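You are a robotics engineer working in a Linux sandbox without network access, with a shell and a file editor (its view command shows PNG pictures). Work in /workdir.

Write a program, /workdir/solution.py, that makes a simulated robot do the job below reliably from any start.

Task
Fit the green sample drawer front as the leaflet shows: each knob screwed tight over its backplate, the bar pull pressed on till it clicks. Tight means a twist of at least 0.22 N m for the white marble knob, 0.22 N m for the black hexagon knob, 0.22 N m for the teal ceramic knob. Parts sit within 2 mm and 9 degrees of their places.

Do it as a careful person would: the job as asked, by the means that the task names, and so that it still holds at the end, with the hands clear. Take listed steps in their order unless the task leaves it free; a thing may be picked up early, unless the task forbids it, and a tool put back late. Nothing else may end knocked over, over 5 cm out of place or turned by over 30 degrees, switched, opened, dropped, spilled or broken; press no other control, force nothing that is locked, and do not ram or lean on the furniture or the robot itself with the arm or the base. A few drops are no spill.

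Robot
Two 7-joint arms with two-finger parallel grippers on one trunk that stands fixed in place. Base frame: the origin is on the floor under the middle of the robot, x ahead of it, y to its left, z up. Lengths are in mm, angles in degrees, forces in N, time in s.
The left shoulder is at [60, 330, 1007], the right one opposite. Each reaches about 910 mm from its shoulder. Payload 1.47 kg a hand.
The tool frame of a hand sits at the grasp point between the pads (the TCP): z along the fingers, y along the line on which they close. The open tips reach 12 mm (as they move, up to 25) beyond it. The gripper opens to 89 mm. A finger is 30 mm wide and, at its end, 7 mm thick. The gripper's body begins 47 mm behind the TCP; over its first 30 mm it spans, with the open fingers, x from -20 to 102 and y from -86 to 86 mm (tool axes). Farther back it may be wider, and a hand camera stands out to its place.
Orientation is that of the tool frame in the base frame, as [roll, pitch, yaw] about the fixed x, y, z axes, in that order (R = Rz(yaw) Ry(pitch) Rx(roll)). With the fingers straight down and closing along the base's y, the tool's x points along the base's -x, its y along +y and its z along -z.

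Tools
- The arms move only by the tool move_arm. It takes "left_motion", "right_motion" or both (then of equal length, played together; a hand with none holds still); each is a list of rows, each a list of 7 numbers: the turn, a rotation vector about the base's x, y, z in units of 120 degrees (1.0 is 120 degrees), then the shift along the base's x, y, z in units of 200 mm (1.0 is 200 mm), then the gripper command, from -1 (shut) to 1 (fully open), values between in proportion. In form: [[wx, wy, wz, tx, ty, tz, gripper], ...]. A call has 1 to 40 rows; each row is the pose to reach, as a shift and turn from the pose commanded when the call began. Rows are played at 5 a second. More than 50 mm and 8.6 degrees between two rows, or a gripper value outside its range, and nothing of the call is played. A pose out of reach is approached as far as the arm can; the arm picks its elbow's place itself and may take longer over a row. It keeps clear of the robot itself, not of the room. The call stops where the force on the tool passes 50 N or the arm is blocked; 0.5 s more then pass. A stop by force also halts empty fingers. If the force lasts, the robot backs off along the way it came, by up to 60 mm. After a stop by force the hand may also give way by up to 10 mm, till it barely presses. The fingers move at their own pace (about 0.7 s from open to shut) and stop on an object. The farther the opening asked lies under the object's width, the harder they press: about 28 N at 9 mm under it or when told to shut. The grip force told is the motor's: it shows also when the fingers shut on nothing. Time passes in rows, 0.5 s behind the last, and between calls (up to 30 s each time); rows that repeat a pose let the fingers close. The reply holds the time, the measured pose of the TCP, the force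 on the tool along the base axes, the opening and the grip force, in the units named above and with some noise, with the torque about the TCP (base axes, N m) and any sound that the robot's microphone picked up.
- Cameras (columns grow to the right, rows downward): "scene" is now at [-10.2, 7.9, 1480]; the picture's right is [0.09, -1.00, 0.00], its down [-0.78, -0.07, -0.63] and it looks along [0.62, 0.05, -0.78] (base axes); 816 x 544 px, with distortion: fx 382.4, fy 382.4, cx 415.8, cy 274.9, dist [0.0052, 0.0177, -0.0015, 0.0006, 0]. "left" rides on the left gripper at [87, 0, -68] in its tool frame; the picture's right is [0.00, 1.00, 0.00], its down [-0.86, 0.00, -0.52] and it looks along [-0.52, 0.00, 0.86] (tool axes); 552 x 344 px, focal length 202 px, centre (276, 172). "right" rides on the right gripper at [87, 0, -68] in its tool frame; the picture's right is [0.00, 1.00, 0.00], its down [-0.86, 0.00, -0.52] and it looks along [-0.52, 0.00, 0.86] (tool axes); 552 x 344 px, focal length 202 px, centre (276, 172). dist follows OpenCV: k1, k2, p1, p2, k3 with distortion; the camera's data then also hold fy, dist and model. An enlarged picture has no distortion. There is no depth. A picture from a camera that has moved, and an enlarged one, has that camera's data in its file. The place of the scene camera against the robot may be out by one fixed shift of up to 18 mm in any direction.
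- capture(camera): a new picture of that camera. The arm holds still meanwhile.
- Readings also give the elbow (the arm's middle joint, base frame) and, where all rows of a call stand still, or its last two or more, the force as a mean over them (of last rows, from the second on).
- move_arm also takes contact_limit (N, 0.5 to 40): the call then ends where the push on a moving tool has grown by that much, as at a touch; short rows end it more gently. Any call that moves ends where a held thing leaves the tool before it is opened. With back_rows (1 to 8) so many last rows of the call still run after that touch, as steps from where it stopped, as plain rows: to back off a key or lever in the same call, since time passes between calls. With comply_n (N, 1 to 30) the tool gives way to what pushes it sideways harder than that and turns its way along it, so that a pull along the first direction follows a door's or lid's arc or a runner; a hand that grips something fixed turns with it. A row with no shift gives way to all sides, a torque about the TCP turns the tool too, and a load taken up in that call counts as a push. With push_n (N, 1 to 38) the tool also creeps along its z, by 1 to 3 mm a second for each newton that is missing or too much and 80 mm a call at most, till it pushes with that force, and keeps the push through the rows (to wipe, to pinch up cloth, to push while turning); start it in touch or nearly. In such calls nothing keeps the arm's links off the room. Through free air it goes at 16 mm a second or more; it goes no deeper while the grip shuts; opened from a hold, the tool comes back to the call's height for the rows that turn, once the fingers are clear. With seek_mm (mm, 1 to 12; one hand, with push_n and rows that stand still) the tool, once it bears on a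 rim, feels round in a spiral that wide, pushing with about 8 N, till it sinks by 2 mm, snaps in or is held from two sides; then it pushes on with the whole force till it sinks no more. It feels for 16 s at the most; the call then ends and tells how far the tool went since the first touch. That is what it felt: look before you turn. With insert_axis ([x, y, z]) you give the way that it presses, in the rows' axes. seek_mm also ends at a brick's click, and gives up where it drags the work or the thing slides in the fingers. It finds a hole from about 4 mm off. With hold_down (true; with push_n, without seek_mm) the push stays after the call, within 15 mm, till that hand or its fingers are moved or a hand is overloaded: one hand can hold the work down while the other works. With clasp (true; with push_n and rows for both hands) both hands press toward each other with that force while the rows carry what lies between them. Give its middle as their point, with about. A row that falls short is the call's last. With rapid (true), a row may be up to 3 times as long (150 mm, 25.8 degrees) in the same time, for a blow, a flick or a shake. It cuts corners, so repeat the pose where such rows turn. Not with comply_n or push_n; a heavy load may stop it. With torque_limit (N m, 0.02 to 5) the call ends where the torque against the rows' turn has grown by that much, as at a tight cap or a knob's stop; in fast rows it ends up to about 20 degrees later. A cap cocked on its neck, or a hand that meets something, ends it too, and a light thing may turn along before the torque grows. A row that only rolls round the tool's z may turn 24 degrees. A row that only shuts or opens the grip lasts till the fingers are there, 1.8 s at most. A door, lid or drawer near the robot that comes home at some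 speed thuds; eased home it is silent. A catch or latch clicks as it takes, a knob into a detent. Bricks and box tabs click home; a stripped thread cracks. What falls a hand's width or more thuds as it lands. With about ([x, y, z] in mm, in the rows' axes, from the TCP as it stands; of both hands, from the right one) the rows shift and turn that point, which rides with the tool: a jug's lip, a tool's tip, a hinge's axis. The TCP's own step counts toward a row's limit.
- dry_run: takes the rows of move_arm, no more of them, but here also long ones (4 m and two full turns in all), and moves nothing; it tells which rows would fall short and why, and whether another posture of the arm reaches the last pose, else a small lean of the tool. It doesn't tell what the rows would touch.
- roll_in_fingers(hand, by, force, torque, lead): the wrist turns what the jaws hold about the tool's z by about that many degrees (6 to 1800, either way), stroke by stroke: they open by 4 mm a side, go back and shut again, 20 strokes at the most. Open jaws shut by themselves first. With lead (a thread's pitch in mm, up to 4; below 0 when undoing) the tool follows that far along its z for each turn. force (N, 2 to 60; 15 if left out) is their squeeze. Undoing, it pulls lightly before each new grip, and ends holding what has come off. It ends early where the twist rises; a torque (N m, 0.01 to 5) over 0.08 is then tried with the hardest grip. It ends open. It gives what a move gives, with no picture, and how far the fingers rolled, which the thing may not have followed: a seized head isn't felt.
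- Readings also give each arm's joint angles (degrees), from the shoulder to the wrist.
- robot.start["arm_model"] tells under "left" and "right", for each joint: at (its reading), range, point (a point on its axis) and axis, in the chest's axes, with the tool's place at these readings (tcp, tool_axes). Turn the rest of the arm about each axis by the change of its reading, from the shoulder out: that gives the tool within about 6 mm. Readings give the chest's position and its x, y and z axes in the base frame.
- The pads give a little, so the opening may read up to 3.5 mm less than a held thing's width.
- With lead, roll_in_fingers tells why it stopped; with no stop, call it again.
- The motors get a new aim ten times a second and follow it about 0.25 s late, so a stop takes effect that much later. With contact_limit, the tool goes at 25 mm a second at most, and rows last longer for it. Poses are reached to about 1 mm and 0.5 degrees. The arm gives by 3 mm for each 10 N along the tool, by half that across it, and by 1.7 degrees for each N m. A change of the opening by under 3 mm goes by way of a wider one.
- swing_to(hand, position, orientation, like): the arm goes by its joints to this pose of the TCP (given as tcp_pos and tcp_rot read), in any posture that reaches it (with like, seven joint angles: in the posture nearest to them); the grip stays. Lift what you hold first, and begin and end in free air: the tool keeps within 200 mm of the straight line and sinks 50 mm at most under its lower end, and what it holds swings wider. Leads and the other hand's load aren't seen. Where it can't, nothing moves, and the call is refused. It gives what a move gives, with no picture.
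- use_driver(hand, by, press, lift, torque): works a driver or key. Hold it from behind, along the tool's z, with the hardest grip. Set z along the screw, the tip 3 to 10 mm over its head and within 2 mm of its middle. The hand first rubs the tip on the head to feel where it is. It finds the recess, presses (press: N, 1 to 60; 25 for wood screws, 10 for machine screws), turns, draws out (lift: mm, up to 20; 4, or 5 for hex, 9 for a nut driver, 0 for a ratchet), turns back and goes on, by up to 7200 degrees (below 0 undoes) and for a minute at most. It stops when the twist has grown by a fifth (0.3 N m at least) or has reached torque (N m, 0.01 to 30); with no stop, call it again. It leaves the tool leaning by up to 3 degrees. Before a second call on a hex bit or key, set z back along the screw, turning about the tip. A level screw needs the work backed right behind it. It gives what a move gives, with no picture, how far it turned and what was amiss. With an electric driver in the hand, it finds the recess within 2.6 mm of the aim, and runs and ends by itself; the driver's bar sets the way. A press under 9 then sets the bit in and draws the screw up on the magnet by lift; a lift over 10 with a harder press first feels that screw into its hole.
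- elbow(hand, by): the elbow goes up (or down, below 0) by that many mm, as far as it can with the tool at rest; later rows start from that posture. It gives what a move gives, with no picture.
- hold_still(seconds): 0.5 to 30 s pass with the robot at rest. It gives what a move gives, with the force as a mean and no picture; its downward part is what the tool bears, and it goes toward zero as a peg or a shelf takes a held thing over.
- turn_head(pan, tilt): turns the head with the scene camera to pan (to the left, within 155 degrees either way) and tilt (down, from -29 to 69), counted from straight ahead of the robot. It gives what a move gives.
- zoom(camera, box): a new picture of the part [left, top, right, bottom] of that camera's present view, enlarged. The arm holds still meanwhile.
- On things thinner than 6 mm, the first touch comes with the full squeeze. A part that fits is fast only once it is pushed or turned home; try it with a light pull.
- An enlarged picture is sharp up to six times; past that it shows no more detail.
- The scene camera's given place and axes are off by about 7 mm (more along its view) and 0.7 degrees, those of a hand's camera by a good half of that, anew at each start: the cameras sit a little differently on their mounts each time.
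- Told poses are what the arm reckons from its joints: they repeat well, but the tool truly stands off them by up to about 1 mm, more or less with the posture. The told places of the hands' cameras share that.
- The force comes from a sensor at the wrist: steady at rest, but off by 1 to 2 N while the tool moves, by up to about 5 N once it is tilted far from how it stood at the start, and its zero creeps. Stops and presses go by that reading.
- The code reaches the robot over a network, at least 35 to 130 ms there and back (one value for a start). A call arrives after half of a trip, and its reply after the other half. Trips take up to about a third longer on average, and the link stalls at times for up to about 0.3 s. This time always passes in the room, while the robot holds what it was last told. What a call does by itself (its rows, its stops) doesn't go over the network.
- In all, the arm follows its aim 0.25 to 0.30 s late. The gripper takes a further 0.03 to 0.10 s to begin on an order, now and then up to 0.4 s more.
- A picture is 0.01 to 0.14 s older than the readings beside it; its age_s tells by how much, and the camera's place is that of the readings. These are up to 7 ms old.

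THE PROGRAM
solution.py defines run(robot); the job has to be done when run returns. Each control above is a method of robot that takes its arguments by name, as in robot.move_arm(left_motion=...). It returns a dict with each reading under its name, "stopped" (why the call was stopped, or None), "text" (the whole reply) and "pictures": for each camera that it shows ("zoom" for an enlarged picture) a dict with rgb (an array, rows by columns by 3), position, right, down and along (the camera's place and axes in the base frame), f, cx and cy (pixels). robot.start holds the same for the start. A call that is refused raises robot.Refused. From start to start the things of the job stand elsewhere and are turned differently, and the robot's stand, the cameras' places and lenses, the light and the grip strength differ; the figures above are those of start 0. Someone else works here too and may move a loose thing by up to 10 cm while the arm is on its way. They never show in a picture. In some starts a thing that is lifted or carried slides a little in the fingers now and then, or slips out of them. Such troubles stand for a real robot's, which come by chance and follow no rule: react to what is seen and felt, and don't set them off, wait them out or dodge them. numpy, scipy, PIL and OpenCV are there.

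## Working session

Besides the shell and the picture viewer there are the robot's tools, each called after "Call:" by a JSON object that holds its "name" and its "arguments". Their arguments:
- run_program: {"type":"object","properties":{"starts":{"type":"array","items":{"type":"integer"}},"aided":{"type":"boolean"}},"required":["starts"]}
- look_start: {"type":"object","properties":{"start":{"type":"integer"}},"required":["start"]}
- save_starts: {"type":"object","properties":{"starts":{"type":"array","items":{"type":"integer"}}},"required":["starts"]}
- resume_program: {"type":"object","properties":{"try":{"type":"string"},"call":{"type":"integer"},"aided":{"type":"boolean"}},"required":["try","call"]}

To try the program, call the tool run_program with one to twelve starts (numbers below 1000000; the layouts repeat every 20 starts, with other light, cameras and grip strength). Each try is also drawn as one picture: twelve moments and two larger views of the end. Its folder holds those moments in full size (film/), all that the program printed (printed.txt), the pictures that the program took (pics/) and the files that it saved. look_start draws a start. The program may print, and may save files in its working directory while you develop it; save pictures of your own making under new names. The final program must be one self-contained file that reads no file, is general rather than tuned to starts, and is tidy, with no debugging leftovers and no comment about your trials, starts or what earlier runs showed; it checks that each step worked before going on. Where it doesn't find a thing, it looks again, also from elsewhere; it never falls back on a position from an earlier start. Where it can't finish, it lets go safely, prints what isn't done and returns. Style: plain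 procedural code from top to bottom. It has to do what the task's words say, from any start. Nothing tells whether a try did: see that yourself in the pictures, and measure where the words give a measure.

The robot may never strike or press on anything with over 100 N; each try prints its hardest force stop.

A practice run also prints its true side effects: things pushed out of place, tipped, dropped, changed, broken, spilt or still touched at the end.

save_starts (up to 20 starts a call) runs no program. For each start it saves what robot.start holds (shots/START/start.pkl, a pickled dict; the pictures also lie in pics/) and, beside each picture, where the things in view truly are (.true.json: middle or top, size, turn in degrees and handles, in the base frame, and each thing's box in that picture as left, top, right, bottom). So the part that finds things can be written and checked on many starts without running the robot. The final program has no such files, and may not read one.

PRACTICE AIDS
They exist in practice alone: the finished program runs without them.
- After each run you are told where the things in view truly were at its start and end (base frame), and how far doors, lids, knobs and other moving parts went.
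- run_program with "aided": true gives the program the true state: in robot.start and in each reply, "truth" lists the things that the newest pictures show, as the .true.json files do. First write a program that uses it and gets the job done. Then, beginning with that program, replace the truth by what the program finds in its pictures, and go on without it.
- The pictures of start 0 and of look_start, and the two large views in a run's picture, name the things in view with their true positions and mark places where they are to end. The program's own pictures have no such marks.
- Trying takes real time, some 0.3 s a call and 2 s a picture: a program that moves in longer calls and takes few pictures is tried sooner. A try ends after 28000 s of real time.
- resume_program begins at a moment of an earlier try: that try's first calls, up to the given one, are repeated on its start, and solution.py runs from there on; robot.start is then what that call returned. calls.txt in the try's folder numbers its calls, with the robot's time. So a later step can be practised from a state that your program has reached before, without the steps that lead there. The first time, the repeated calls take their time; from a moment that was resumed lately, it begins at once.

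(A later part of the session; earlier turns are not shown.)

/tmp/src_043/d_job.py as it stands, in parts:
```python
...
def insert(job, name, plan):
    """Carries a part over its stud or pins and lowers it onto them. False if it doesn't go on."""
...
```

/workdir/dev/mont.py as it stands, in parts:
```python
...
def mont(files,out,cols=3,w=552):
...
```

Call:
{"name": "run_program", "arguments": {"starts": [2068,2069,2070,2071,2072,2073,2074,2075,2076,2077,2078,2079]}}

```text
start 2068: the program ran to its end; ended at 928 s after 321 calls; force stops 0; side effects: none; picture: runs/043_start2068/film.png
truly, at the start (base frame, mm): round brass backplate middle [660.0, 353.0, 757.0], turned -90.0 degrees; stepped nickel backplate middle [659.0, 502.0, 757.0], turned -91.0 degrees; copper octagon backplate middle [660.0, 425.0, 757.0], turned -90.0 degrees; white marble knob middle [773.0, -198.0, 755.0], turned -69.0 degrees; black hexagon knob middle [577.0, -394.0, 756.0], turned 145.0 degrees; teal ceramic knob middle [647.0, -191.0, 756.0], turned -80.0 degrees; brass bar pull middle [494.0, -148.0, 756.0], turned -46.0 degrees; sample drawer front middle [615.0, 100.0, 761.0], turned -90.0 degrees
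truly, at the end (base frame, mm): round brass backplate middle [647.0, 214.0, 766.0], turned -90.0 degrees; stepped nickel backplate middle [648.0, 99.0, 766.0], turned -90.0 degrees; copper octagon backplate middle [648.0, -16.0, 766.0], turned -90.0 degrees; white marble knob middle [647.0, 214.0, 784.0], turned -71.0 degrees; black hexagon knob middle [647.0, 99.0, 785.0], turned -146.0 degrees; teal ceramic knob middle [647.0, -16.0, 785.0], turned -112.0 degrees; brass bar pull middle [566.0, 99.0, 781.0], turned -90.0 degrees
Fitted: round brass backplate
Fitted: stepped nickel backplate
Fitted: copper octagon backplate
Fitted: white marble knob
Fitted: black hexagon knob
Fitted: teal ceramic knob
Fitted: bar pull

start 2069: the program ran to its end; ended at 985 s after 359 calls; force stops 0; side effects: none; picture: runs/043_start2069/film.png
truly, at the start (base frame, mm): round brass backplate middle [660.0, 353.0, 757.0], turned -90.0 degrees; stepped nickel backplate middle [655.0, 495.0, 757.0], turned -77.0 degrees; copper octagon backplate middle [660.0, 425.0, 757.0], turned -90.0 degrees; white marble knob middle [753.0, -238.0, 755.0], turned -61.0 degrees; black hexagon knob middle [750.0, -331.0, 756.0], turned -118.0 degrees; teal ceramic knob middle [769.0, -52.0, 756.0], turned 49.0 degrees; brass bar pull middle [567.0, -213.0, 756.0], turned -56.0 degrees; sample drawer front middle [615.0, 100.0, 761.0], turned -90.0 degrees
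truly, at the end (base frame, mm): round brass backplate middle [647.0, 216.0, 766.0], turned -89.0 degrees; stepped nickel backplate middle [649.0, 101.0, 766.0], turned -90.0 degrees; copper octagon backplate middle [649.0, -14.0, 766.0], turned -89.0 degrees; white marble knob middle [648.0, 216.0, 784.0], turned -44.0 degrees; black hexagon knob middle [648.0, 101.0, 785.0], turned -92.0 degrees; teal ceramic knob middle [649.0, -14.0, 785.0], turned 57.0 degrees; brass bar pull middle [567.0, 101.0, 781.0], turned 90.0 degrees
Fitted: round brass backplate
Fitted: stepped nickel backplate
Fitted: copper octagon backplate
Fitted: white marble knob
Fitted: black hexagon knob
Fitted: teal ceramic knob
Fitted: bar pull

start 2070: the program ran to its end; ended at 958 s after 329 calls; force stops 0; side effects: none; picture: runs/043_start2070/film.png
truly, at the start (base frame, mm): round brass backplate middle [660.0, 353.0, 757.0], turned -90.0 degrees; stepped nickel backplate middle [652.0, 504.0, 757.0], turned -92.0 degrees; copper octagon backplate middle [660.0, 425.0, 757.0], turned -90.0 degrees; white marble knob middle [781.0, -185.0, 755.0], turned -117.0 degrees; black hexagon knob middle [579.0, -255.0, 756.0], turned 52.0 degrees; teal ceramic knob middle [652.0, -205.0, 756.0], turned 37.0 degrees; brass bar pull middle [467.0, -236.0, 756.0], turned 54.0 degrees; sample drawer front middle [615.0, 100.0, 761.0], turned -90.0 degrees
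truly, at the end (base frame, mm): round brass backplate middle [648.0, 214.0, 766.0], turned -90.0 degrees; stepped nickel backplate middle [648.0, 99.0, 766.0], turned -90.0 degrees; copper octagon backplate middle [647.0, -16.0, 766.0], turned -90.0 degrees; white marble knob middle [647.0, 214.0, 784.0], turned -121.0 degrees; black hexagon knob middle [647.0, 99.0, 785.0], turned 89.0 degrees; teal ceramic knob middle [647.0, -16.0, 785.0], turned 7.0 degrees; brass bar pull middle [566.0, 99.0, 781.0], turned 90.0 degrees
Fitted: round brass backplate
Fitted: stepped nickel backplate
Fitted: copper octagon backplate
Fitted: white marble knob
Fitted: black hexagon knob
Fitted: teal ceramic knob
Fitted: bar pull

start 2071: the program ran to its end; ended at 924 s after 324 calls; force stops 0; side effects: none; picture: runs/043_start2071/film.png
truly, at the start (base frame, mm): round brass backplate middle [710.0, 253.0, 757.0], turned -90.0 degrees; stepped nickel backplate middle [712.0, 401.0, 757.0], turned -87.0 degrees; copper octagon backplate middle [710.0, 325.0, 757.0], turned -90.0 degrees; white marble knob middle [808.0, -351.0, 755.0], turned -107.0 degrees; black hexagon knob middle [629.0, -293.0, 756.0], turned -121.0 degrees; teal ceramic knob middle [775.0, -245.0, 756.0], turned -128.0 degrees; brass bar pull middle [508.0, -278.0, 756.0], turned -25.0 degrees
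truly, at the end (base frame, mm): round brass backplate middle [699.0, 114.0, 766.0], turned -91.0 degrees; stepped nickel backplate middle [699.0, -1.0, 766.0], turned -90.0 degrees; copper octagon backplate middle [699.0, -116.0, 766.0], turned -90.0 degrees; white marble knob middle [699.0, 114.0, 784.0], turned -87.0 degrees; black hexagon knob middle [699.0, -1.0, 785.0], turned -150.0 degrees; teal ceramic knob middle [699.0, -116.0, 785.0], turned -151.0 degrees; brass bar pull middle [618.0, -1.0, 781.0], turned 90.0 degrees
Fitted: round brass backplate
Fitted: stepped nickel backplate
Fitted: copper octagon backplate
Fitted: white marble knob
Fitted: black hexagon knob
Fitted: teal ceramic knob
Fitted: bar pull

start 2072: the program ran to its end; ended at 929 s after 321 calls; force stops 0; side effects: none; picture: runs/043_start2072/film.png
truly, at the start (base frame, mm): round brass backplate middle [612.0, 404.0, 757.0], turned -92.0 degrees; stepped nickel backplate middle [613.0, 552.0, 757.0], turned -90.0 degrees; copper octagon backplate middle [610.0, 475.0, 757.0], turned -90.0 degrees; white marble knob middle [765.0, -62.0, 755.0], turned -128.0 degrees; black hexagon knob middle [582.0, -329.0, 756.0], turned 129.0 degrees; teal ceramic knob middle [654.0, -134.0, 756.0], turned -79.0 degrees; brass bar pull middle [467.0, -178.0, 756.0], turned -58.0 degrees; sample drawer front middle [565.0, 150.0, 761.0], turned -90.0 degrees
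truly, at the end (base frame, mm): round brass backplate middle [598.0, 264.0, 766.0], turned -89.0 degrees; stepped nickel backplate middle [597.0, 149.0, 766.0], turned -90.0 degrees; copper octagon backplate middle [598.0, 34.0, 766.0], turned -90.0 degrees; white marble knob middle [597.0, 264.0, 784.0], turned -133.0 degrees; black hexagon knob middle [597.0, 149.0, 785.0], turned 151.0 degrees; teal ceramic knob middle [598.0, 34.0, 785.0], turned -110.0 degrees; brass bar pull middle [516.0, 149.0, 781.0], turned -90.0 degrees
Fitted: round brass backplate
Fitted: stepped nickel backplate
Fitted: copper octagon backplate
Fitted: white marble knob
Fitted: black hexagon knob
Fitted: teal ceramic knob
Fitted: bar pull

start 2073: the program ran to its end; ended at 895 s after 313 calls; force stops 0; side effects: none; picture: runs/043_start2073/film.png
truly, at the start (base frame, mm): round brass backplate middle [610.0, 303.0, 757.0], turned -90.0 degrees; stepped nickel backplate middle [610.0, 447.0, 757.0], turned -90.0 degrees; copper octagon backplate middle [610.0, 375.0, 757.0], turned -90.0 degrees; white marble knob middle [695.0, -178.0, 755.0], turned 9.0 degrees; black hexagon knob middle [564.0, -382.0, 756.0], turned -76.0 degrees; teal ceramic knob middle [517.0, -227.0, 756.0], turned -98.0 degrees; brass bar pull middle [440.0, -250.0, 756.0], turned -106.0 degrees; sample drawer front middle [565.0, 50.0, 761.0], turned -90.0 degrees
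truly, at the end (base frame, mm): round brass backplate middle [598.0, 166.0, 766.0], turned -89.0 degrees; stepped nickel backplate middle [599.0, 51.0, 766.0], turned -90.0 degrees; copper octagon backplate middle [599.0, -64.0, 766.0], turned -90.0 degrees; white marble knob middle [598.0, 165.0, 784.0], turned 3.0 degrees; black hexagon knob middle [598.0, 50.0, 785.0], turned -90.0 degrees; teal ceramic knob middle [598.0, -65.0, 785.0], turned -120.0 degrees; brass bar pull middle [517.0, 50.0, 781.0], turned -90.0 degrees
Fitted: round brass backplate
Fitted: stepped nickel backplate
Fitted: copper octagon backplate
Fitted: white marble knob
Fitted: black hexagon knob
Fitted: teal ceramic knob
Fitted: bar pull

start 2074: the program ran to its end; ended at 926 s after 310 calls; force stops 0; side effects: none; picture: runs/043_start2074/film.png
truly, at the start (base frame, mm): round brass backplate middle [660.0, 303.0, 757.0], turned -90.0 degrees; stepped nickel backplate middle [660.0, 448.0, 757.0], turned -89.0 degrees; copper octagon backplate middle [660.0, 375.0, 757.0], turned -90.0 degrees; white marble knob middle [593.0, -207.0, 755.0], turned -113.0 degrees; black hexagon knob middle [752.0, -274.0, 756.0], turned -163.0 degrees; teal ceramic knob middle [665.0, -253.0, 756.0], turned -177.0 degrees; brass bar pull middle [499.0, -230.0, 756.0], turned -113.0 degrees
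truly, at the end (base frame, mm): round brass backplate middle [649.0, 165.0, 766.0], turned -89.0 degrees; stepped nickel backplate middle [649.0, 51.0, 766.0], turned -90.0 degrees; copper octagon backplate middle [649.0, -64.0, 766.0], turned -90.0 degrees; white marble knob middle [649.0, 166.0, 784.0], turned -112.0 degrees; black hexagon knob middle [649.0, 51.0, 785.0], turned 150.0 degrees; teal ceramic knob middle [649.0, -64.0, 785.0], turned 151.0 degrees; brass bar pull middle [568.0, 51.0, 781.0], turned -90.0 degrees
Fitted: round brass backplate
Fitted: stepped nickel backplate
Fitted: copper octagon backplate
Fitted: white marble knob
Fitted: black hexagon knob
Fitted: teal ceramic knob
Fitted: bar pull

start 2075: the program ran to its end; ended at 925 s after 324 calls; force stops 0; side effects: none; picture: runs/043_start2075/film.png
truly, at the start (base frame, mm): round brass backplate middle [610.0, 303.0, 757.0], turned -90.0 degrees; stepped nickel backplate middle [599.0, 445.0, 757.0], turned -84.0 degrees; copper octagon backplate middle [610.0, 375.0, 757.0], turned -90.0 degrees; white marble knob middle [632.0, -289.0, 755.0], turned -86.0 degrees; black hexagon knob middle [535.0, -346.0, 756.0], turned -64.0 degrees; teal ceramic knob middle [753.0, -152.0, 756.0], turned -148.0 degrees; brass bar pull middle [450.0, -234.0, 756.0], turned -92.0 degrees; sample drawer front middle [565.0, 50.0, 761.0], turned -90.0 degrees
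truly, at the end (base frame, mm): round brass backplate middle [597.0, 164.0, 766.0], turned -90.0 degrees; stepped nickel backplate middle [598.0, 49.0, 766.0], turned -90.0 degrees; copper octagon backplate middle [597.0, -66.0, 766.0], turned -90.0 degrees; white marble knob middle [597.0, 164.0, 784.0], turned -90.0 degrees; black hexagon knob middle [597.0, 49.0, 785.0], turned -92.0 degrees; teal ceramic knob middle [597.0, -66.0, 785.0], turned -173.0 degrees; brass bar pull middle [516.0, 49.0, 781.0], turned -90.0 degrees
Fitted: round brass backplate
Fitted: stepped nickel backplate
Fitted: copper octagon backplate
Fitted: white marble knob
Fitted: black hexagon knob
Fitted: teal ceramic knob
Fitted: bar pull

start 2076: the program ran to its end; ended at 901 s after 304 calls; force stops 0; side effects: none; picture: runs/043_start2076/film.png
truly, at the start (base frame, mm): round brass backplate middle [610.0, 203.0, 757.0], turned -90.0 degrees; stepped nickel backplate middle [610.0, 347.0, 757.0], turned -90.0 degrees; copper octagon backplate middle [610.0, 275.0, 757.0], turned -90.0 degrees; white marble knob middle [560.0, -331.0, 755.0], turned 103.0 degrees; black hexagon knob middle [732.0, -389.0, 756.0], turned -159.0 degrees; teal ceramic knob middle [683.0, -314.0, 756.0], turned 25.0 degrees; brass bar pull middle [477.0, -339.0, 756.0], turned -56.0 degrees; sample drawer front middle [565.0, -50.0, 761.0], turned -90.0 degrees
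truly, at the end (base frame, mm): round brass backplate middle [599.0, 65.0, 766.0], turned -90.0 degrees; stepped nickel backplate middle [599.0, -50.0, 766.0], turned -90.0 degrees; copper octagon backplate middle [599.0, -165.0, 766.0], turned -90.0 degrees; white marble knob middle [599.0, 65.0, 784.0], turned 69.0 degrees; black hexagon knob middle [599.0, -50.0, 785.0], turned 148.0 degrees; teal ceramic knob middle [599.0, -165.0, 785.0], turned -3.0 degrees; brass bar pull middle [518.0, -50.0, 781.0], turned 90.0 degrees
Fitted: round brass backplate
Fitted: stepped nickel backplate
Fitted: copper octagon backplate
Fitted: white marble knob
Fitted: black hexagon knob
Fitted: teal ceramic knob
Fitted: bar pull

start 2077: the program ran to its end; ended at 957 s after 337 calls; force stops 0; side effects: none; picture: runs/043_start2077/film.png
truly, at the start (base frame, mm): round brass backplate middle [712.0, 355.0, 757.0], turned -91.0 degrees; stepped nickel backplate middle [710.0, 498.0, 757.0], turned -89.0 degrees; copper octagon backplate middle [710.0, 425.0, 757.0], turned -90.0 degrees; white marble knob middle [692.0, -268.0, 755.0], turned -90.0 degrees; black hexagon knob middle [747.0, -293.0, 756.0], turned 101.0 degrees; teal ceramic knob middle [678.0, -189.0, 756.0], turned -105.0 degrees; brass bar pull middle [621.0, -209.0, 756.0], turned -85.0 degrees; sample drawer front middle [665.0, 100.0, 761.0], turned -90.0 degrees
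truly, at the end (base frame, mm): round brass backplate middle [699.0, 215.0, 766.0], turned -90.0 degrees; stepped nickel backplate middle [699.0, 100.0, 766.0], turned -90.0 degrees; copper octagon backplate middle [699.0, -15.0, 766.0], turned -90.0 degrees; white marble knob middle [699.0, 215.0, 784.0], turned -74.0 degrees; black hexagon knob middle [699.0, 100.0, 785.0], turned 150.0 degrees; teal ceramic knob middle [699.0, -15.0, 785.0], turned -130.0 degrees; brass bar pull middle [618.0, 100.0, 781.0], turned -90.0 degrees
Fitted: round brass backplate
Fitted: stepped nickel backplate
Fitted: copper octagon backplate
Fitted: white marble knob
Fitted: black hexagon knob
Fitted: teal ceramic knob
Fitted: bar pull

start 2078: the program ran to its end; ended at 918 s after 309 calls; force stops 0; side effects: none; picture: runs/043_start2078/film.png
truly, at the start (base frame, mm): round brass backplate middle [660.0, 303.0, 757.0], turned -90.0 degrees; stepped nickel backplate middle [664.0, 447.0, 757.0], turned -89.0 degrees; copper octagon backplate middle [660.0, 375.0, 757.0], turned -90.0 degrees; white marble knob middle [650.0, -285.0, 755.0], turned -104.0 degrees; black hexagon knob middle [765.0, -332.0, 756.0], turned 109.0 degrees; teal ceramic knob middle [716.0, -247.0, 756.0], turned -23.0 degrees; brass bar pull middle [485.0, -255.0, 756.0], turned -76.0 degrees; sample drawer front middle [615.0, 50.0, 761.0], turned -90.0 degrees
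truly, at the end (base frame, mm): round brass backplate middle [649.0, 164.0, 766.0], turned -90.0 degrees; stepped nickel backplate middle [649.0, 49.0, 766.0], turned -90.0 degrees; copper octagon backplate middle [649.0, -66.0, 766.0], turned -90.0 degrees; white marble knob middle [649.0, 164.0, 784.0], turned -91.0 degrees; black hexagon knob middle [649.0, 49.0, 785.0], turned 88.0 degrees; teal ceramic knob middle [649.0, -66.0, 785.0], turned -11.0 degrees; brass bar pull middle [568.0, 49.0, 781.0], turned -90.0 degrees
Fitted: round brass backplate
Fitted: stepped nickel backplate
Fitted: copper octagon backplate
Fitted: white marble knob
Fitted: black hexagon knob
Fitted: teal ceramic knob
Fitted: bar pull

start 2079: the program ran to its end; ended at 914 s after 320 calls; force stops 0; side effects: none; picture: runs/043_start2079/film.png
truly, at the start (base frame, mm): round brass backplate middle [660.0, 353.0, 757.0], turned -90.0 degrees; stepped nickel backplate middle [660.0, 497.0, 757.0], turned -88.0 degrees; copper octagon backplate middle [660.0, 425.0, 757.0], turned -90.0 degrees; white marble knob middle [660.0, -235.0, 755.0], turned 118.0 degrees; black hexagon knob middle [551.0, -364.0, 756.0], turned -63.0 degrees; teal ceramic knob middle [664.0, -142.0, 756.0], turned -84.0 degrees; brass bar pull middle [515.0, -226.0, 756.0], turned -106.0 degrees; sample drawer front middle [615.0, 100.0, 761.0], turned -90.0 degrees
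truly, at the end (base frame, mm): round brass backplate middle [649.0, 214.0, 766.0], turned -90.0 degrees; stepped nickel backplate middle [649.0, 99.0, 766.0], turned -90.0 degrees; copper octagon backplate middle [649.0, -16.0, 766.0], turned -89.0 degrees; white marble knob middle [649.0, 214.0, 784.0], turned 124.0 degrees; black hexagon knob middle [649.0, 99.0, 785.0], turned -24.0 degrees; teal ceramic knob middle [649.0, -16.0, 785.0], turned -113.0 degrees; brass bar pull middle [568.0, 99.0, 781.0], turned -90.0 degrees
Fitted: round brass backplate
Fitted: stepped nickel backplate
Fitted: copper octagon backplate
Fitted: white marble knob
Fitted: black hexagon knob
Fitted: teal ceramic knob
Fitted: bar pull
```

```bash
cd /workdir && cmp solution.py /tmp/solution_043.py && echo same; ls runs/043_start2069; sed -n 1,12p runs/043_start2069/calls.txt | cut -c1-220; for d in runs/043_start*; do echo $d $(grep -c roll_in_fingers $d/calls.txt) rolls, $(grep -c "zoom" $d/calls.txt) zooms, $(grep -ci "left the tool\|slip\|thud\|crack" $d/calls.txt) slipnotes; done
```

```text
same
calls.txt
film
film.png
pics
printed.txt
solution.py
1 3.3 s swing_to
2 7.2 s swing_to
3 8.3 s turn_head
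4 8.3 s capture
5 8.5 s zoom
6 8.8 s zoom
7 8.8 s zoom
8 8.9 s zoom
9 12.8 s move_arm
10 14.3 s move_arm
11 14.4 s capture
12 18.4 s move_arm
runs/043_start2068 9 rolls, 36 zooms, 0 slipnotes
runs/043_start2069 9 rolls, 42 zooms, 0 slipnotes
runs/043_start2070 9 rolls, 39 zooms, 0 slipnotes
runs/043_start2071 9 rolls, 37 zooms, 0 slipnotes
runs/043_start2072 9 rolls, 36 zooms, 0 slipnotes
runs/043_start2073 9 rolls, 38 zooms, 0 slipnotes
runs/043_start2074 9 rolls, 36 zooms, 0 slipnotes
runs/043_start2075 9 rolls, 43 zooms, 0 slipnotes
runs/043_start2076 9 rolls, 40 zooms, 0 slipnotes
runs/043_start2077 9 rolls, 38 zooms, 0 slipnotes
runs/043_start2078 9 rolls, 36 zooms, 0 slipnotes
runs/043_start2079 9 rolls, 36 zooms, 0 slipnotes
```

View /workdir/runs/043_start2069/film.png

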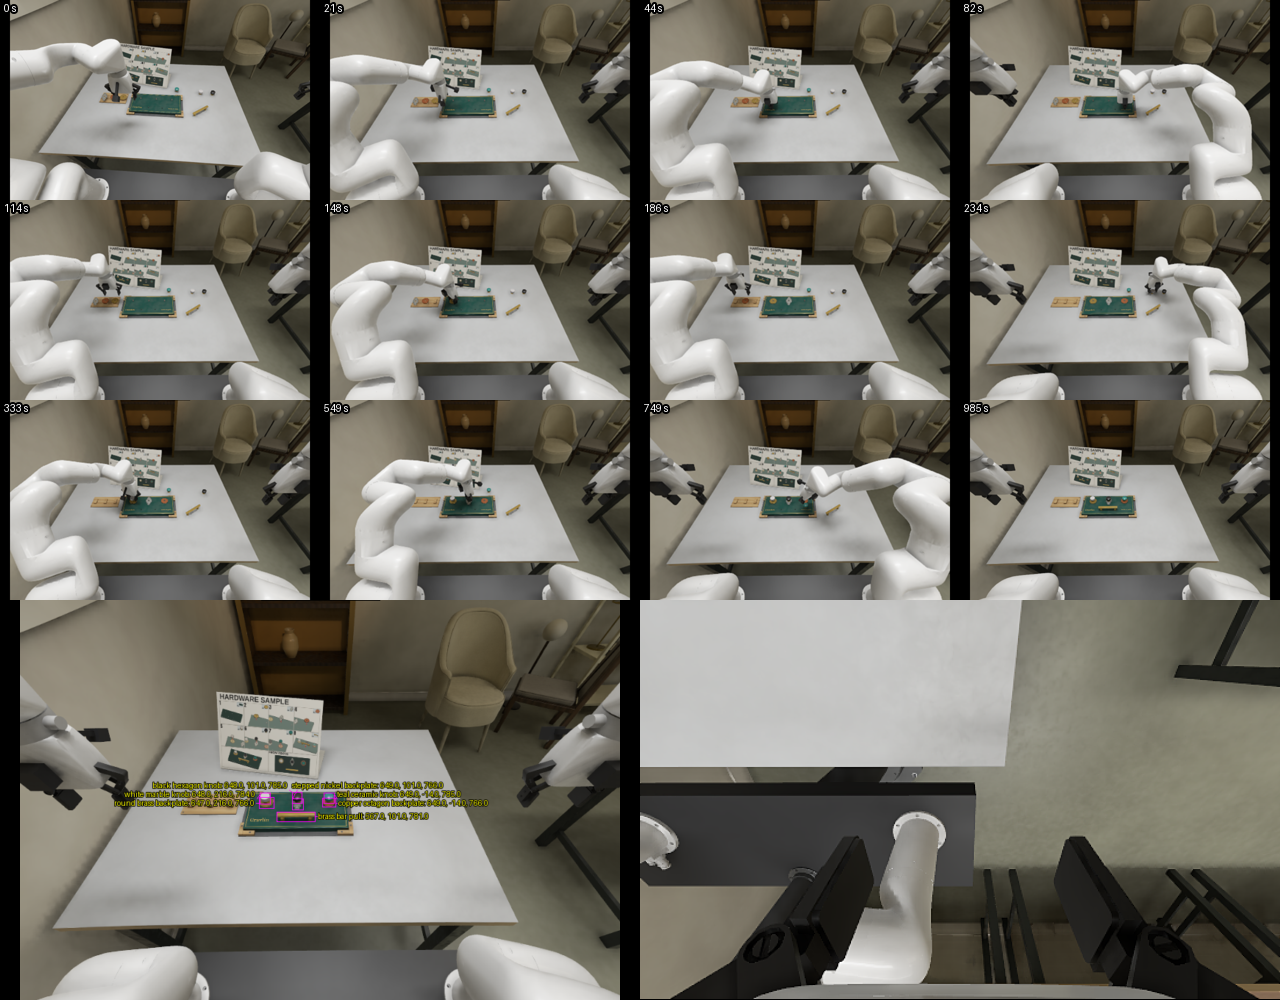

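Call:
{"name": "run_program", "arguments": {"starts": [2080,2081,2082,2083,2084,2085,2086,2087]}}

```text
start 2080: the program ran to its end; ended at 934 s after 329 calls; force stops 0; side effects: none; picture: runs/044_start2080/film.png
truly, at the start (base frame, mm): round brass backplate middle [660.0, 353.0, 757.0], turned -90.0 degrees; stepped nickel backplate middle [660.0, 495.0, 757.0], turned -87.0 degrees; copper octagon backplate middle [660.0, 425.0, 757.0], turned -90.0 degrees; white marble knob middle [809.0, -223.0, 755.0], turned -97.0 degrees; black hexagon knob middle [553.0, -350.0, 756.0], turned 46.0 degrees; teal ceramic knob middle [653.0, -184.0, 756.0], turned -51.0 degrees; brass bar pull middle [569.0, -241.0, 756.0], turned -100.0 degrees; sample drawer front middle [615.0, 100.0, 761.0], turned -90.0 degrees
truly, at the end (base frame, mm): round brass backplate middle [647.0, 214.0, 766.0], turned -89.0 degrees; stepped nickel backplate middle [648.0, 99.0, 766.0], turned -90.0 degrees; copper octagon backplate middle [648.0, -16.0, 766.0], turned -90.0 degrees; white marble knob middle [647.0, 214.0, 784.0], turned -87.0 degrees; black hexagon knob middle [647.0, 99.0, 785.0], turned 34.0 degrees; teal ceramic knob middle [647.0, -16.0, 785.0], turned -76.0 degrees; brass bar pull middle [566.0, 99.0, 781.0], turned -90.0 degrees
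Fitted: round brass backplate
Fitted: stepped nickel backplate
Fitted: copper octagon backplate
Fitted: white marble knob
Fitted: black hexagon knob
Fitted: teal ceramic knob
Fitted: bar pull

start 2081: the program ran to its end; ended at 966 s after 329 calls; force stops 0; side effects: none; picture: runs/044_start2081/film.png
truly, at the start (base frame, mm): round brass backplate middle [660.0, 253.0, 757.0], turned -90.0 degrees; stepped nickel backplate middle [654.0, 403.0, 757.0], turned -93.0 degrees; copper octagon backplate middle [661.0, 324.0, 757.0], turned -95.0 degrees; white marble knob middle [632.0, -368.0, 755.0], turned -128.0 degrees; black hexagon knob middle [569.0, -461.0, 756.0], turned 12.0 degrees; teal ceramic knob middle [662.0, -297.0, 756.0], turned -61.0 degrees; brass bar pull middle [496.0, -272.0, 756.0], turned 131.0 degrees; sample drawer front middle [615.0, 0.0, 761.0], turned -90.0 degrees
truly, at the end (base frame, mm): round brass backplate middle [648.0, 114.0, 766.0], turned -89.0 degrees; stepped nickel backplate middle [648.0, -1.0, 766.0], turned -90.0 degrees; copper octagon backplate middle [648.0, -116.0, 766.0], turned -90.0 degrees; white marble knob middle [648.0, 114.0, 784.0], turned -127.0 degrees; black hexagon knob middle [648.0, -1.0, 785.0], turned -31.0 degrees; teal ceramic knob middle [647.0, -116.0, 785.0], turned -93.0 degrees; brass bar pull middle [567.0, -1.0, 781.0], turned -90.0 degrees
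Fitted: round brass backplate
Fitted: stepped nickel backplate
Fitted: copper octagon backplate
Fitted: white marble knob
Fitted: black hexagon knob
Fitted: teal ceramic knob
Fitted: bar pull

start 2082: the program ran to its end; ended at 970 s after 349 calls; force stops 0; side effects: none; picture: runs/044_start2082/film.png
truly, at the start (base frame, mm): round brass backplate middle [710.0, 303.0, 757.0], turned -90.0 degrees; stepped nickel backplate middle [710.0, 447.0, 757.0], turned -90.0 degrees; copper octagon backplate middle [710.0, 375.0, 757.0], turned -90.0 degrees; white marble knob middle [835.0, -291.0, 755.0], turned -128.0 degrees; black hexagon knob middle [656.0, -348.0, 756.0], turned 71.0 degrees; teal ceramic knob middle [817.0, -168.0, 756.0], turned -103.0 degrees; brass bar pull middle [579.0, -288.0, 756.0], turned -75.0 degrees; sample drawer front middle [665.0, 50.0, 761.0], turned -90.0 degrees
truly, at the end (base frame, mm): round brass backplate middle [698.0, 165.0, 766.0], turned -89.0 degrees; stepped nickel backplate middle [698.0, 51.0, 766.0], turned -90.0 degrees; copper octagon backplate middle [697.0, -64.0, 766.0], turned -90.0 degrees; white marble knob middle [697.0, 165.0, 784.0], turned -110.0 degrees; black hexagon knob middle [697.0, 50.0, 785.0], turned 90.0 degrees; teal ceramic knob middle [698.0, -65.0, 785.0], turned -97.0 degrees; brass bar pull middle [616.0, 50.0, 781.0], turned -90.0 degrees
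Fitted: round brass backplate
Fitted: stepped nickel backplate
Fitted: copper octagon backplate
Fitted: white marble knob
Fitted: black hexagon knob
Fitted: teal ceramic knob
Fitted: bar pull

start 2083: the program ran to its end; ended at 951 s after 317 calls; force stops 0; side effects: none; picture: runs/044_start2083/film.png
truly, at the start (base frame, mm): round brass backplate middle [660.0, 403.0, 757.0], turned -90.0 degrees; stepped nickel backplate middle [659.0, 543.0, 757.0], turned -85.0 degrees; copper octagon backplate middle [660.0, 475.0, 757.0], turned -90.0 degrees; white marble knob middle [648.0, -189.0, 755.0], turned -118.0 degrees; black hexagon knob middle [550.0, -232.0, 756.0], turned -50.0 degrees; teal ceramic knob middle [653.0, -108.0, 756.0], turned -93.0 degrees; brass bar pull middle [467.0, -137.0, 756.0], turned -58.0 degrees; sample drawer front middle [615.0, 150.0, 761.0], turned -90.0 degrees
truly, at the end (base frame, mm): round brass backplate middle [647.0, 264.0, 766.0], turned -89.0 degrees; stepped nickel backplate middle [648.0, 149.0, 766.0], turned -90.0 degrees; copper octagon backplate middle [647.0, 34.0, 766.0], turned -90.0 degrees; white marble knob middle [647.0, 264.0, 784.0], turned -113.0 degrees; black hexagon knob middle [647.0, 149.0, 785.0], turned -30.0 degrees; teal ceramic knob middle [647.0, 34.0, 785.0], turned -113.0 degrees; brass bar pull middle [566.0, 149.0, 781.0], turned -90.0 degrees
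Fitted: round brass backplate
Fitted: stepped nickel backplate
Fitted: copper octagon backplate
Fitted: white marble knob
Fitted: black hexagon knob
Fitted: teal ceramic knob
Fitted: bar pull

start 2084: the program ran to its end; ended at 960 s after 320 calls; force stops 0; side effects: none; picture: runs/044_start2084/film.png
truly, at the start (base frame, mm): round brass backplate middle [660.0, 353.0, 757.0], turned -90.0 degrees; stepped nickel backplate middle [664.0, 495.0, 757.0], turned -91.0 degrees; copper octagon backplate middle [661.0, 430.0, 757.0], turned -91.0 degrees; white marble knob middle [718.0, -241.0, 755.0], turned -156.0 degrees; black hexagon knob middle [588.0, -397.0, 756.0], turned -62.0 degrees; teal ceramic knob middle [574.0, -192.0, 756.0], turned -123.0 degrees; brass bar pull middle [483.0, -101.0, 756.0], turned -77.0 degrees; sample drawer front middle [615.0, 100.0, 761.0], turned -90.0 degrees
truly, at the end (base frame, mm): round brass backplate middle [649.0, 214.0, 766.0], turned -90.0 degrees; stepped nickel backplate middle [649.0, 99.0, 766.0], turned -90.0 degrees; copper octagon backplate middle [648.0, -16.0, 766.0], turned -90.0 degrees; white marble knob middle [649.0, 214.0, 784.0], turned -128.0 degrees; black hexagon knob middle [648.0, 99.0, 785.0], turned -30.0 degrees; teal ceramic knob middle [648.0, -16.0, 785.0], turned -150.0 degrees; brass bar pull middle [567.0, 99.0, 781.0], turned -90.0 degrees
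Fitted: round brass backplate
Fitted: stepped nickel backplate
Fitted: copper octagon backplate
Fitted: white marble knob
Fitted: black hexagon knob
Fitted: teal ceramic knob
Fitted: bar pull

start 2085: the program ran to its end; ended at 881 s after 294 calls; force stops 0; side effects: none; picture: runs/044_start2085/film.png
truly, at the start (base frame, mm): round brass backplate middle [610.0, 303.0, 757.0], turned -90.0 degrees; stepped nickel backplate middle [611.0, 444.0, 757.0], turned -94.0 degrees; copper octagon backplate middle [610.0, 375.0, 757.0], turned -90.0 degrees; white marble knob middle [528.0, -338.0, 755.0], turned -79.0 degrees; black hexagon knob middle [749.0, -349.0, 756.0], turned -3.0 degrees; teal ceramic knob middle [617.0, -252.0, 756.0], turned -112.0 degrees; brass bar pull middle [406.0, -200.0, 756.0], turned -79.0 degrees; sample drawer front middle [565.0, 50.0, 761.0], turned -90.0 degrees
truly, at the end (base frame, mm): round brass backplate middle [599.0, 165.0, 766.0], turned -91.0 degrees; stepped nickel backplate middle [599.0, 50.0, 766.0], turned -90.0 degrees; copper octagon backplate middle [599.0, -64.0, 766.0], turned -90.0 degrees; white marble knob middle [599.0, 165.0, 784.0], turned -72.0 degrees; black hexagon knob middle [599.0, 50.0, 785.0], turned -33.0 degrees; teal ceramic knob middle [599.0, -65.0, 785.0], turned -135.0 degrees; brass bar pull middle [518.0, 50.0, 781.0], turned -90.0 degrees
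Fitted: round brass backplate
Fitted: stepped nickel backplate
Fitted: copper octagon backplate
Fitted: white marble knob
Fitted: black hexagon knob
Fitted: teal ceramic knob
Fitted: bar pull

start 2086: the program ran to its end; ended at 905 s after 311 calls; force stops 0; side effects: none; picture: runs/044_start2086/film.png
truly, at the start (base frame, mm): round brass backplate middle [660.0, 253.0, 757.0], turned -90.0 degrees; stepped nickel backplate middle [664.0, 391.0, 757.0], turned -92.0 degrees; copper octagon backplate middle [660.0, 325.0, 757.0], turned -90.0 degrees; white marble knob middle [656.0, -322.0, 755.0], turned -117.0 degrees; black hexagon knob middle [584.0, -390.0, 756.0], turned -123.0 degrees; teal ceramic knob middle [694.0, -235.0, 756.0], turned 116.0 degrees; brass bar pull middle [444.0, -233.0, 756.0], turned -129.0 degrees; sample drawer front middle [615.0, 0.0, 761.0], turned -90.0 degrees
truly, at the end (base frame, mm): round brass backplate middle [649.0, 114.0, 766.0], turned -89.0 degrees; stepped nickel backplate middle [649.0, -1.0, 766.0], turned -90.0 degrees; copper octagon backplate middle [648.0, -116.0, 766.0], turned -90.0 degrees; white marble knob middle [649.0, 114.0, 784.0], turned -99.0 degrees; black hexagon knob middle [648.0, -1.0, 785.0], turned -153.0 degrees; teal ceramic knob middle [648.0, -116.0, 785.0], turned 92.0 degrees; brass bar pull middle [567.0, -1.0, 781.0], turned -90.0 degrees
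Fitted: round brass backplate
Fitted: stepped nickel backplate
Fitted: copper octagon backplate
Fitted: white marble knob
Fitted: black hexagon knob
Fitted: teal ceramic knob
Fitted: bar pull

start 2087: the program ran to its end; ended at 933 s after 318 calls; force stops 0; side effects: none; picture: runs/044_start2087/film.png
truly, at the start (base frame, mm): round brass backplate middle [660.0, 303.0, 757.0], turned -90.0 degrees; stepped nickel backplate middle [660.0, 443.0, 757.0], turned -89.0 degrees; copper octagon backplate middle [660.0, 375.0, 757.0], turned -90.0 degrees; white marble knob middle [755.0, -171.0, 755.0], turned -79.0 degrees; black hexagon knob middle [566.0, -270.0, 756.0], turned 82.0 degrees; teal ceramic knob middle [774.0, -105.0, 756.0], turned -96.0 degrees; brass bar pull middle [519.0, -207.0, 756.0], turned 173.0 degrees
truly, at the end (base frame, mm): round brass backplate middle [648.0, 165.0, 766.0], turned -89.0 degrees; stepped nickel backplate middle [648.0, 51.0, 766.0], turned -90.0 degrees; copper octagon backplate middle [648.0, -64.0, 766.0], turned -90.0 degrees; white marble knob middle [648.0, 165.0, 784.0], turned -76.0 degrees; black hexagon knob middle [648.0, 50.0, 785.0], turned 28.0 degrees; teal ceramic knob middle [648.0, -65.0, 785.0], turned -98.0 degrees; brass bar pull middle [567.0, 50.0, 781.0], turned -90.0 degrees
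Fitted: round brass backplate
Fitted: stepped nickel backplate
Fitted: copper octagon backplate
Fitted: white marble knob
Fitted: black hexagon knob
Fitted: teal ceramic knob
Fitted: bar pull
```

```bash
cd /workdir; cat dev/mont.py | head -30; for d in runs/043_start* runs/044_start*; do echo "$d: $(ls $d/pics/*.png | sed 's/.*\///; s/.png//; s/_zoom/z/; s/_left/L/; s/_right/R/; s/_scene/S/' | tr '\n' ' ')"; done | cut -c1-520 | head -3; python3 - <<'EOF'
import glob,itertools
for d in sorted(glob.glob('runs/043_start*')+glob.glob('runs/044_start*')):
    rows=[l.split() for l in open(d+'/calls.txt')]
    runs=[(list(g)) for k,g in itertools.groupby(rows,key=lambda r:r[3]) if k=='zoom']
    print(d,'head surveys at',[(g[0][0],g[0][1]) for g in runs if len(g)>=3],'dry_runs',sum(r[3]=='dry_run' for r in rows),'rolls',sum(r[3]=='roll_in_fingers' for r in rows))
EOF
```

```text
import sys
from PIL import Image, ImageDraw
def mont(files,out,cols=3,w=552):
    ims=[Image.open(f).convert('RGB') for f in files]
    ims=[i.resize((w,int(i.height*w/i.width))) for i in ims]
    h=max(i.height for i in ims)
    W=Image.new('RGB',(cols*w,h*((len(ims)+cols-1)//cols)))
    for j,i in enumerate(ims):
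        ImageDraw.Draw(i).text((3,3),'/'.join(files[j].split('/')[-3:]),fill=(255,0,255))
        W.paste(i,((j%cols)*w,(j//cols)*h))
    W.save(out)
if __name__=='__main__':
    mont(sys.argv[4:],sys.argv[1],int(sys.argv[2]),int(sys.argv[3]))
runs/043_start2068: 000L 000R 000S 005S 006z 007z 008z 009z 013L 016L 020L 024L 027L 031L 048R 052R 055R 059R 062R 066R 080z 081z 082z 087z 099L 100z 108L 109z 113z 125L 126z 134L 135z 138z 151L 152z 161L 162z 170z 182z 193z 204L 205z 206z 212L 225L 226z 233z 245z 256z 266L 267z 268z 274L 287L 288z 296z 306R 307z 308z 316R 328R 329z 332z 339z 349L 350z 361L 362z 
runs/043_start2069: 000L 000R 000S 005S 006z 007z 008z 009z 013L 016L 020L 024L 027L 031L 048R 051R 055R 057R 061R 064R 079z 080z 081z 086z 098L 099z 106L 107z 117L 118z 122z 133L 134z 143L 144z 148z 160L 161z 169L 170z 178z 189z 200z 211L 212z 213z 220L 233L 234z 241z 256z 257z 258z 262z 274z 286z 296L 297z 298z 306L 319L 320z 327z 337z 346z 356R 357z 358z 364R 376R 377z 380z 391R 392z 401R 402z 
runs/043_start2070: 000L 000R 000S 005S 006z 007z 008z 009z 013L 016L 020L 024L 027L 031L 048R 052R 055R 059R 062R 066R 080z 081z 082z 087z 099L 100z 108L 109z 113z 125L 126z 134L 135z 138z 151L 152z 161L 162z 170z 182z 193z 204L 205z 206z 212L 213z 214z 223L 236L 237z 244z 255z 265z 276L 277z 278z 284L 285z 286z 293L 307L 308z 315z 325R 326z 327z 334R 346R 347z 350z 360R 361z 371R 372z 
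runs/043_start2068 head surveys at [('5', '7.8'), ('65', '94.9')] dry_runs 10 rolls 9
runs/043_start2069 head surveys at [('5', '8.5'), ('64', '93.6'), ('220', '477.0')] dry_runs 11 rolls 9
runs/043_start2070 head surveys at [('5', '8.1'), ('65', '95.9')] dry_runs 9 rolls 9
runs/043_start2071 head surveys at [('5', '9.1'), ('65', '95.4')] dry_runs 9 rolls 9
runs/043_start2072 head surveys at [('5', '8.9'), ('65', '100.1')] dry_runs 10 rolls 9
runs/043_start2073 head surveys at [('5', '7.8'), ('65', '90.9'), ('136', '187.7')] dry_runs 9 rolls 9
runs/043_start2074 head surveys at [('5', '9.1'), ('65', '96.4')] dry_runs 8 rolls 9
runs/043_start2075 head surveys at [('5', '7.7'), ('65', '98.7'), ('161', '238.2')] dry_runs 8 rolls 9
runs/043_start2076 head surveys at [('5', '8.3'), ('65', '95.0'), ('152', '231.6')] dry_runs 9 rolls 9
runs/043_start2077 head surveys at [('5', '8.3'), ('65', '97.0')] dry_runs 10 rolls 9
runs/043_start2078 head surveys at [('5', '8.4'), ('64', '94.7')] dry_runs 8 rolls 9
runs/043_start2079 head surveys at [('5', '9.4'), ('65', '93.8')] dry_runs 9 rolls 9
runs/044_start2080 head surveys at [('5', '7.9'), ('65', '98.0')] dry_runs 9 rolls 9
runs/044_start2081 head surveys at [('5', '8.1'), ('65', '97.8'), ('153', '237.2')] dry_runs 10 rolls 9
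runs/044_start2082 head surveys at [('5', '7.7'), ('65', '93.9')] dry_runs 11 rolls 9
runs/044_start2083 head surveys at [('5', '9.3'), ('65', '101.1')] dry_runs 10 rolls 9
runs/044_start2084 head surveys at [('5', '8.4'), ('65', '104.4')] dry_runs 10 rolls 9
runs/044_start2085 head surveys at [('5', '7.9'), ('65', '92.3')] dry_runs 9 rolls 9
runs/044_start2086 head surveys at [('5', '7.7'), ('65', '96.2')] dry_runs 9 rolls 9
runs/044_start2087 head surveys at [('5', '9.3'), ('65', '97.6')] dry_runs 9 rolls 9
```

```bash
cd /workdir && python3 - <<'EOF'
import glob,sys,re
sys.path.insert(0,'dev')
from mont import mont
files=[]
for d in ['runs/043_start2069','runs/043_start2073','runs/043_start2075','runs/043_start2076','runs/044_start2081']:
    ps=sorted(glob.glob(d+'/pics/*.png'))
    num=[int(re.findall(r'(\d+)_',p.split('/')[-1])[0]) for p in ps]
    trip=[i for i in range(len(ps)-2) if all('zoom' in p for p in ps[i:i+3]) and num[i+2]-num[i]==2 and num[i]>90]
    i=trip[0]
    print(d,[p.split('/')[-1] for p in ps[i-3:i+6]])
    files+= [ps[i-2],ps[i-1],ps[i],ps[i+2]]
mont(files,'/tmp/second_looks.png',4,460)
EOF
for s in "043_start2069 208 224" "043_start2073 122 140" "043_start2075 148 165" "043_start2076 140 156" "044_start2081 141 157"; do set -- $s; echo $1 $(sed -n $2,$3p runs/$1/calls.txt | awk '{print $2":"$4}'); done
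```

```text
runs/043_start2069 ['233_left.png', '234_zoom.png', '241_zoom.png', '256_zoom.png', '257_zoom.png', '258_zoom.png', '262_zoom.png', '274_zoom.png', '286_zoom.png']
runs/043_start2073 ['140_left.png', '141_zoom.png', '145_zoom.png', '160_zoom.png', '161_zoom.png', '162_zoom.png', '167_zoom.png', '179_left.png', '180_zoom.png']
runs/043_start2075 ['176_left.png', '177_zoom.png', '185_zoom.png', '190_zoom.png', '191_zoom.png', '192_zoom.png', '195_zoom.png', '207_zoom.png', '218_zoom.png']
runs/043_start2076 ['139_zoom.png', '152_zoom.png', '164_zoom.png', '180_zoom.png', '181_zoom.png', '182_zoom.png', '183_zoom.png', '184_zoom.png', '185_zoom.png']
runs/044_start2081 ['140_zoom.png', '153_zoom.png', '166_zoom.png', '181_zoom.png', '182_zoom.png', '183_zoom.png', '188_zoom.png', '199_right.png', '200_zoom.png']
043_start2069 461.2:move_arm 462.4:move_arm 463.2:move_arm 465.1:move_arm 466.5:move_arm 467.8:move_arm 468.9:move_arm 470.6:move_arm 472.0:move_arm 473.0:move_arm 476.2:move_arm 477.0:move_arm 477.0:zoom 477.1:zoom 477.2:zoom 483.0:move_arm 486.2:move_arm
043_start2073 171.7:zoom 172.4:dry_run 173.9:move_arm 174.9:move_arm 175.7:move_arm 176.8:move_arm 178.4:move_arm 179.5:move_arm 180.5:move_arm 182.1:move_arm 183.5:move_arm 184.4:move_arm 186.9:move_arm 187.6:move_arm 187.7:zoom 187.7:zoom 187.8:zoom 193.3:move_arm 196.1:move_arm
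043_start2075 219.6:move_arm 219.8:capture 219.9:zoom 221.5:move_arm 225.4:move_arm 226.2:move_arm 228.0:move_arm 231.0:move_arm 231.8:move_arm 231.9:zoom 234.5:move_arm 237.3:move_arm 238.1:move_arm 238.2:zoom 238.3:zoom 238.4:zoom 246.3:move_arm 247.9:move_arm
043_start2076 214.1:move_arm 215.8:move_arm 216.8:move_arm 218.0:move_arm 219.6:move_arm 220.9:move_arm 223.5:move_arm 225.0:move_arm 226.4:move_arm 227.5:move_arm 230.6:move_arm 231.4:move_arm 231.6:zoom 231.7:zoom 231.9:zoom 233.3:zoom 233.5:zoom
044_start2081 220.8:move_arm 222.5:move_arm 223.3:move_arm 224.8:move_arm 226.3:move_arm 227.4:move_arm 228.9:move_arm 230.6:move_arm 232.1:move_arm 233.1:move_arm 236.3:move_arm 237.1:move_arm 237.2:zoom 237.4:zoom 237.5:zoom 243.7:move_arm 247.8:move_arm
```

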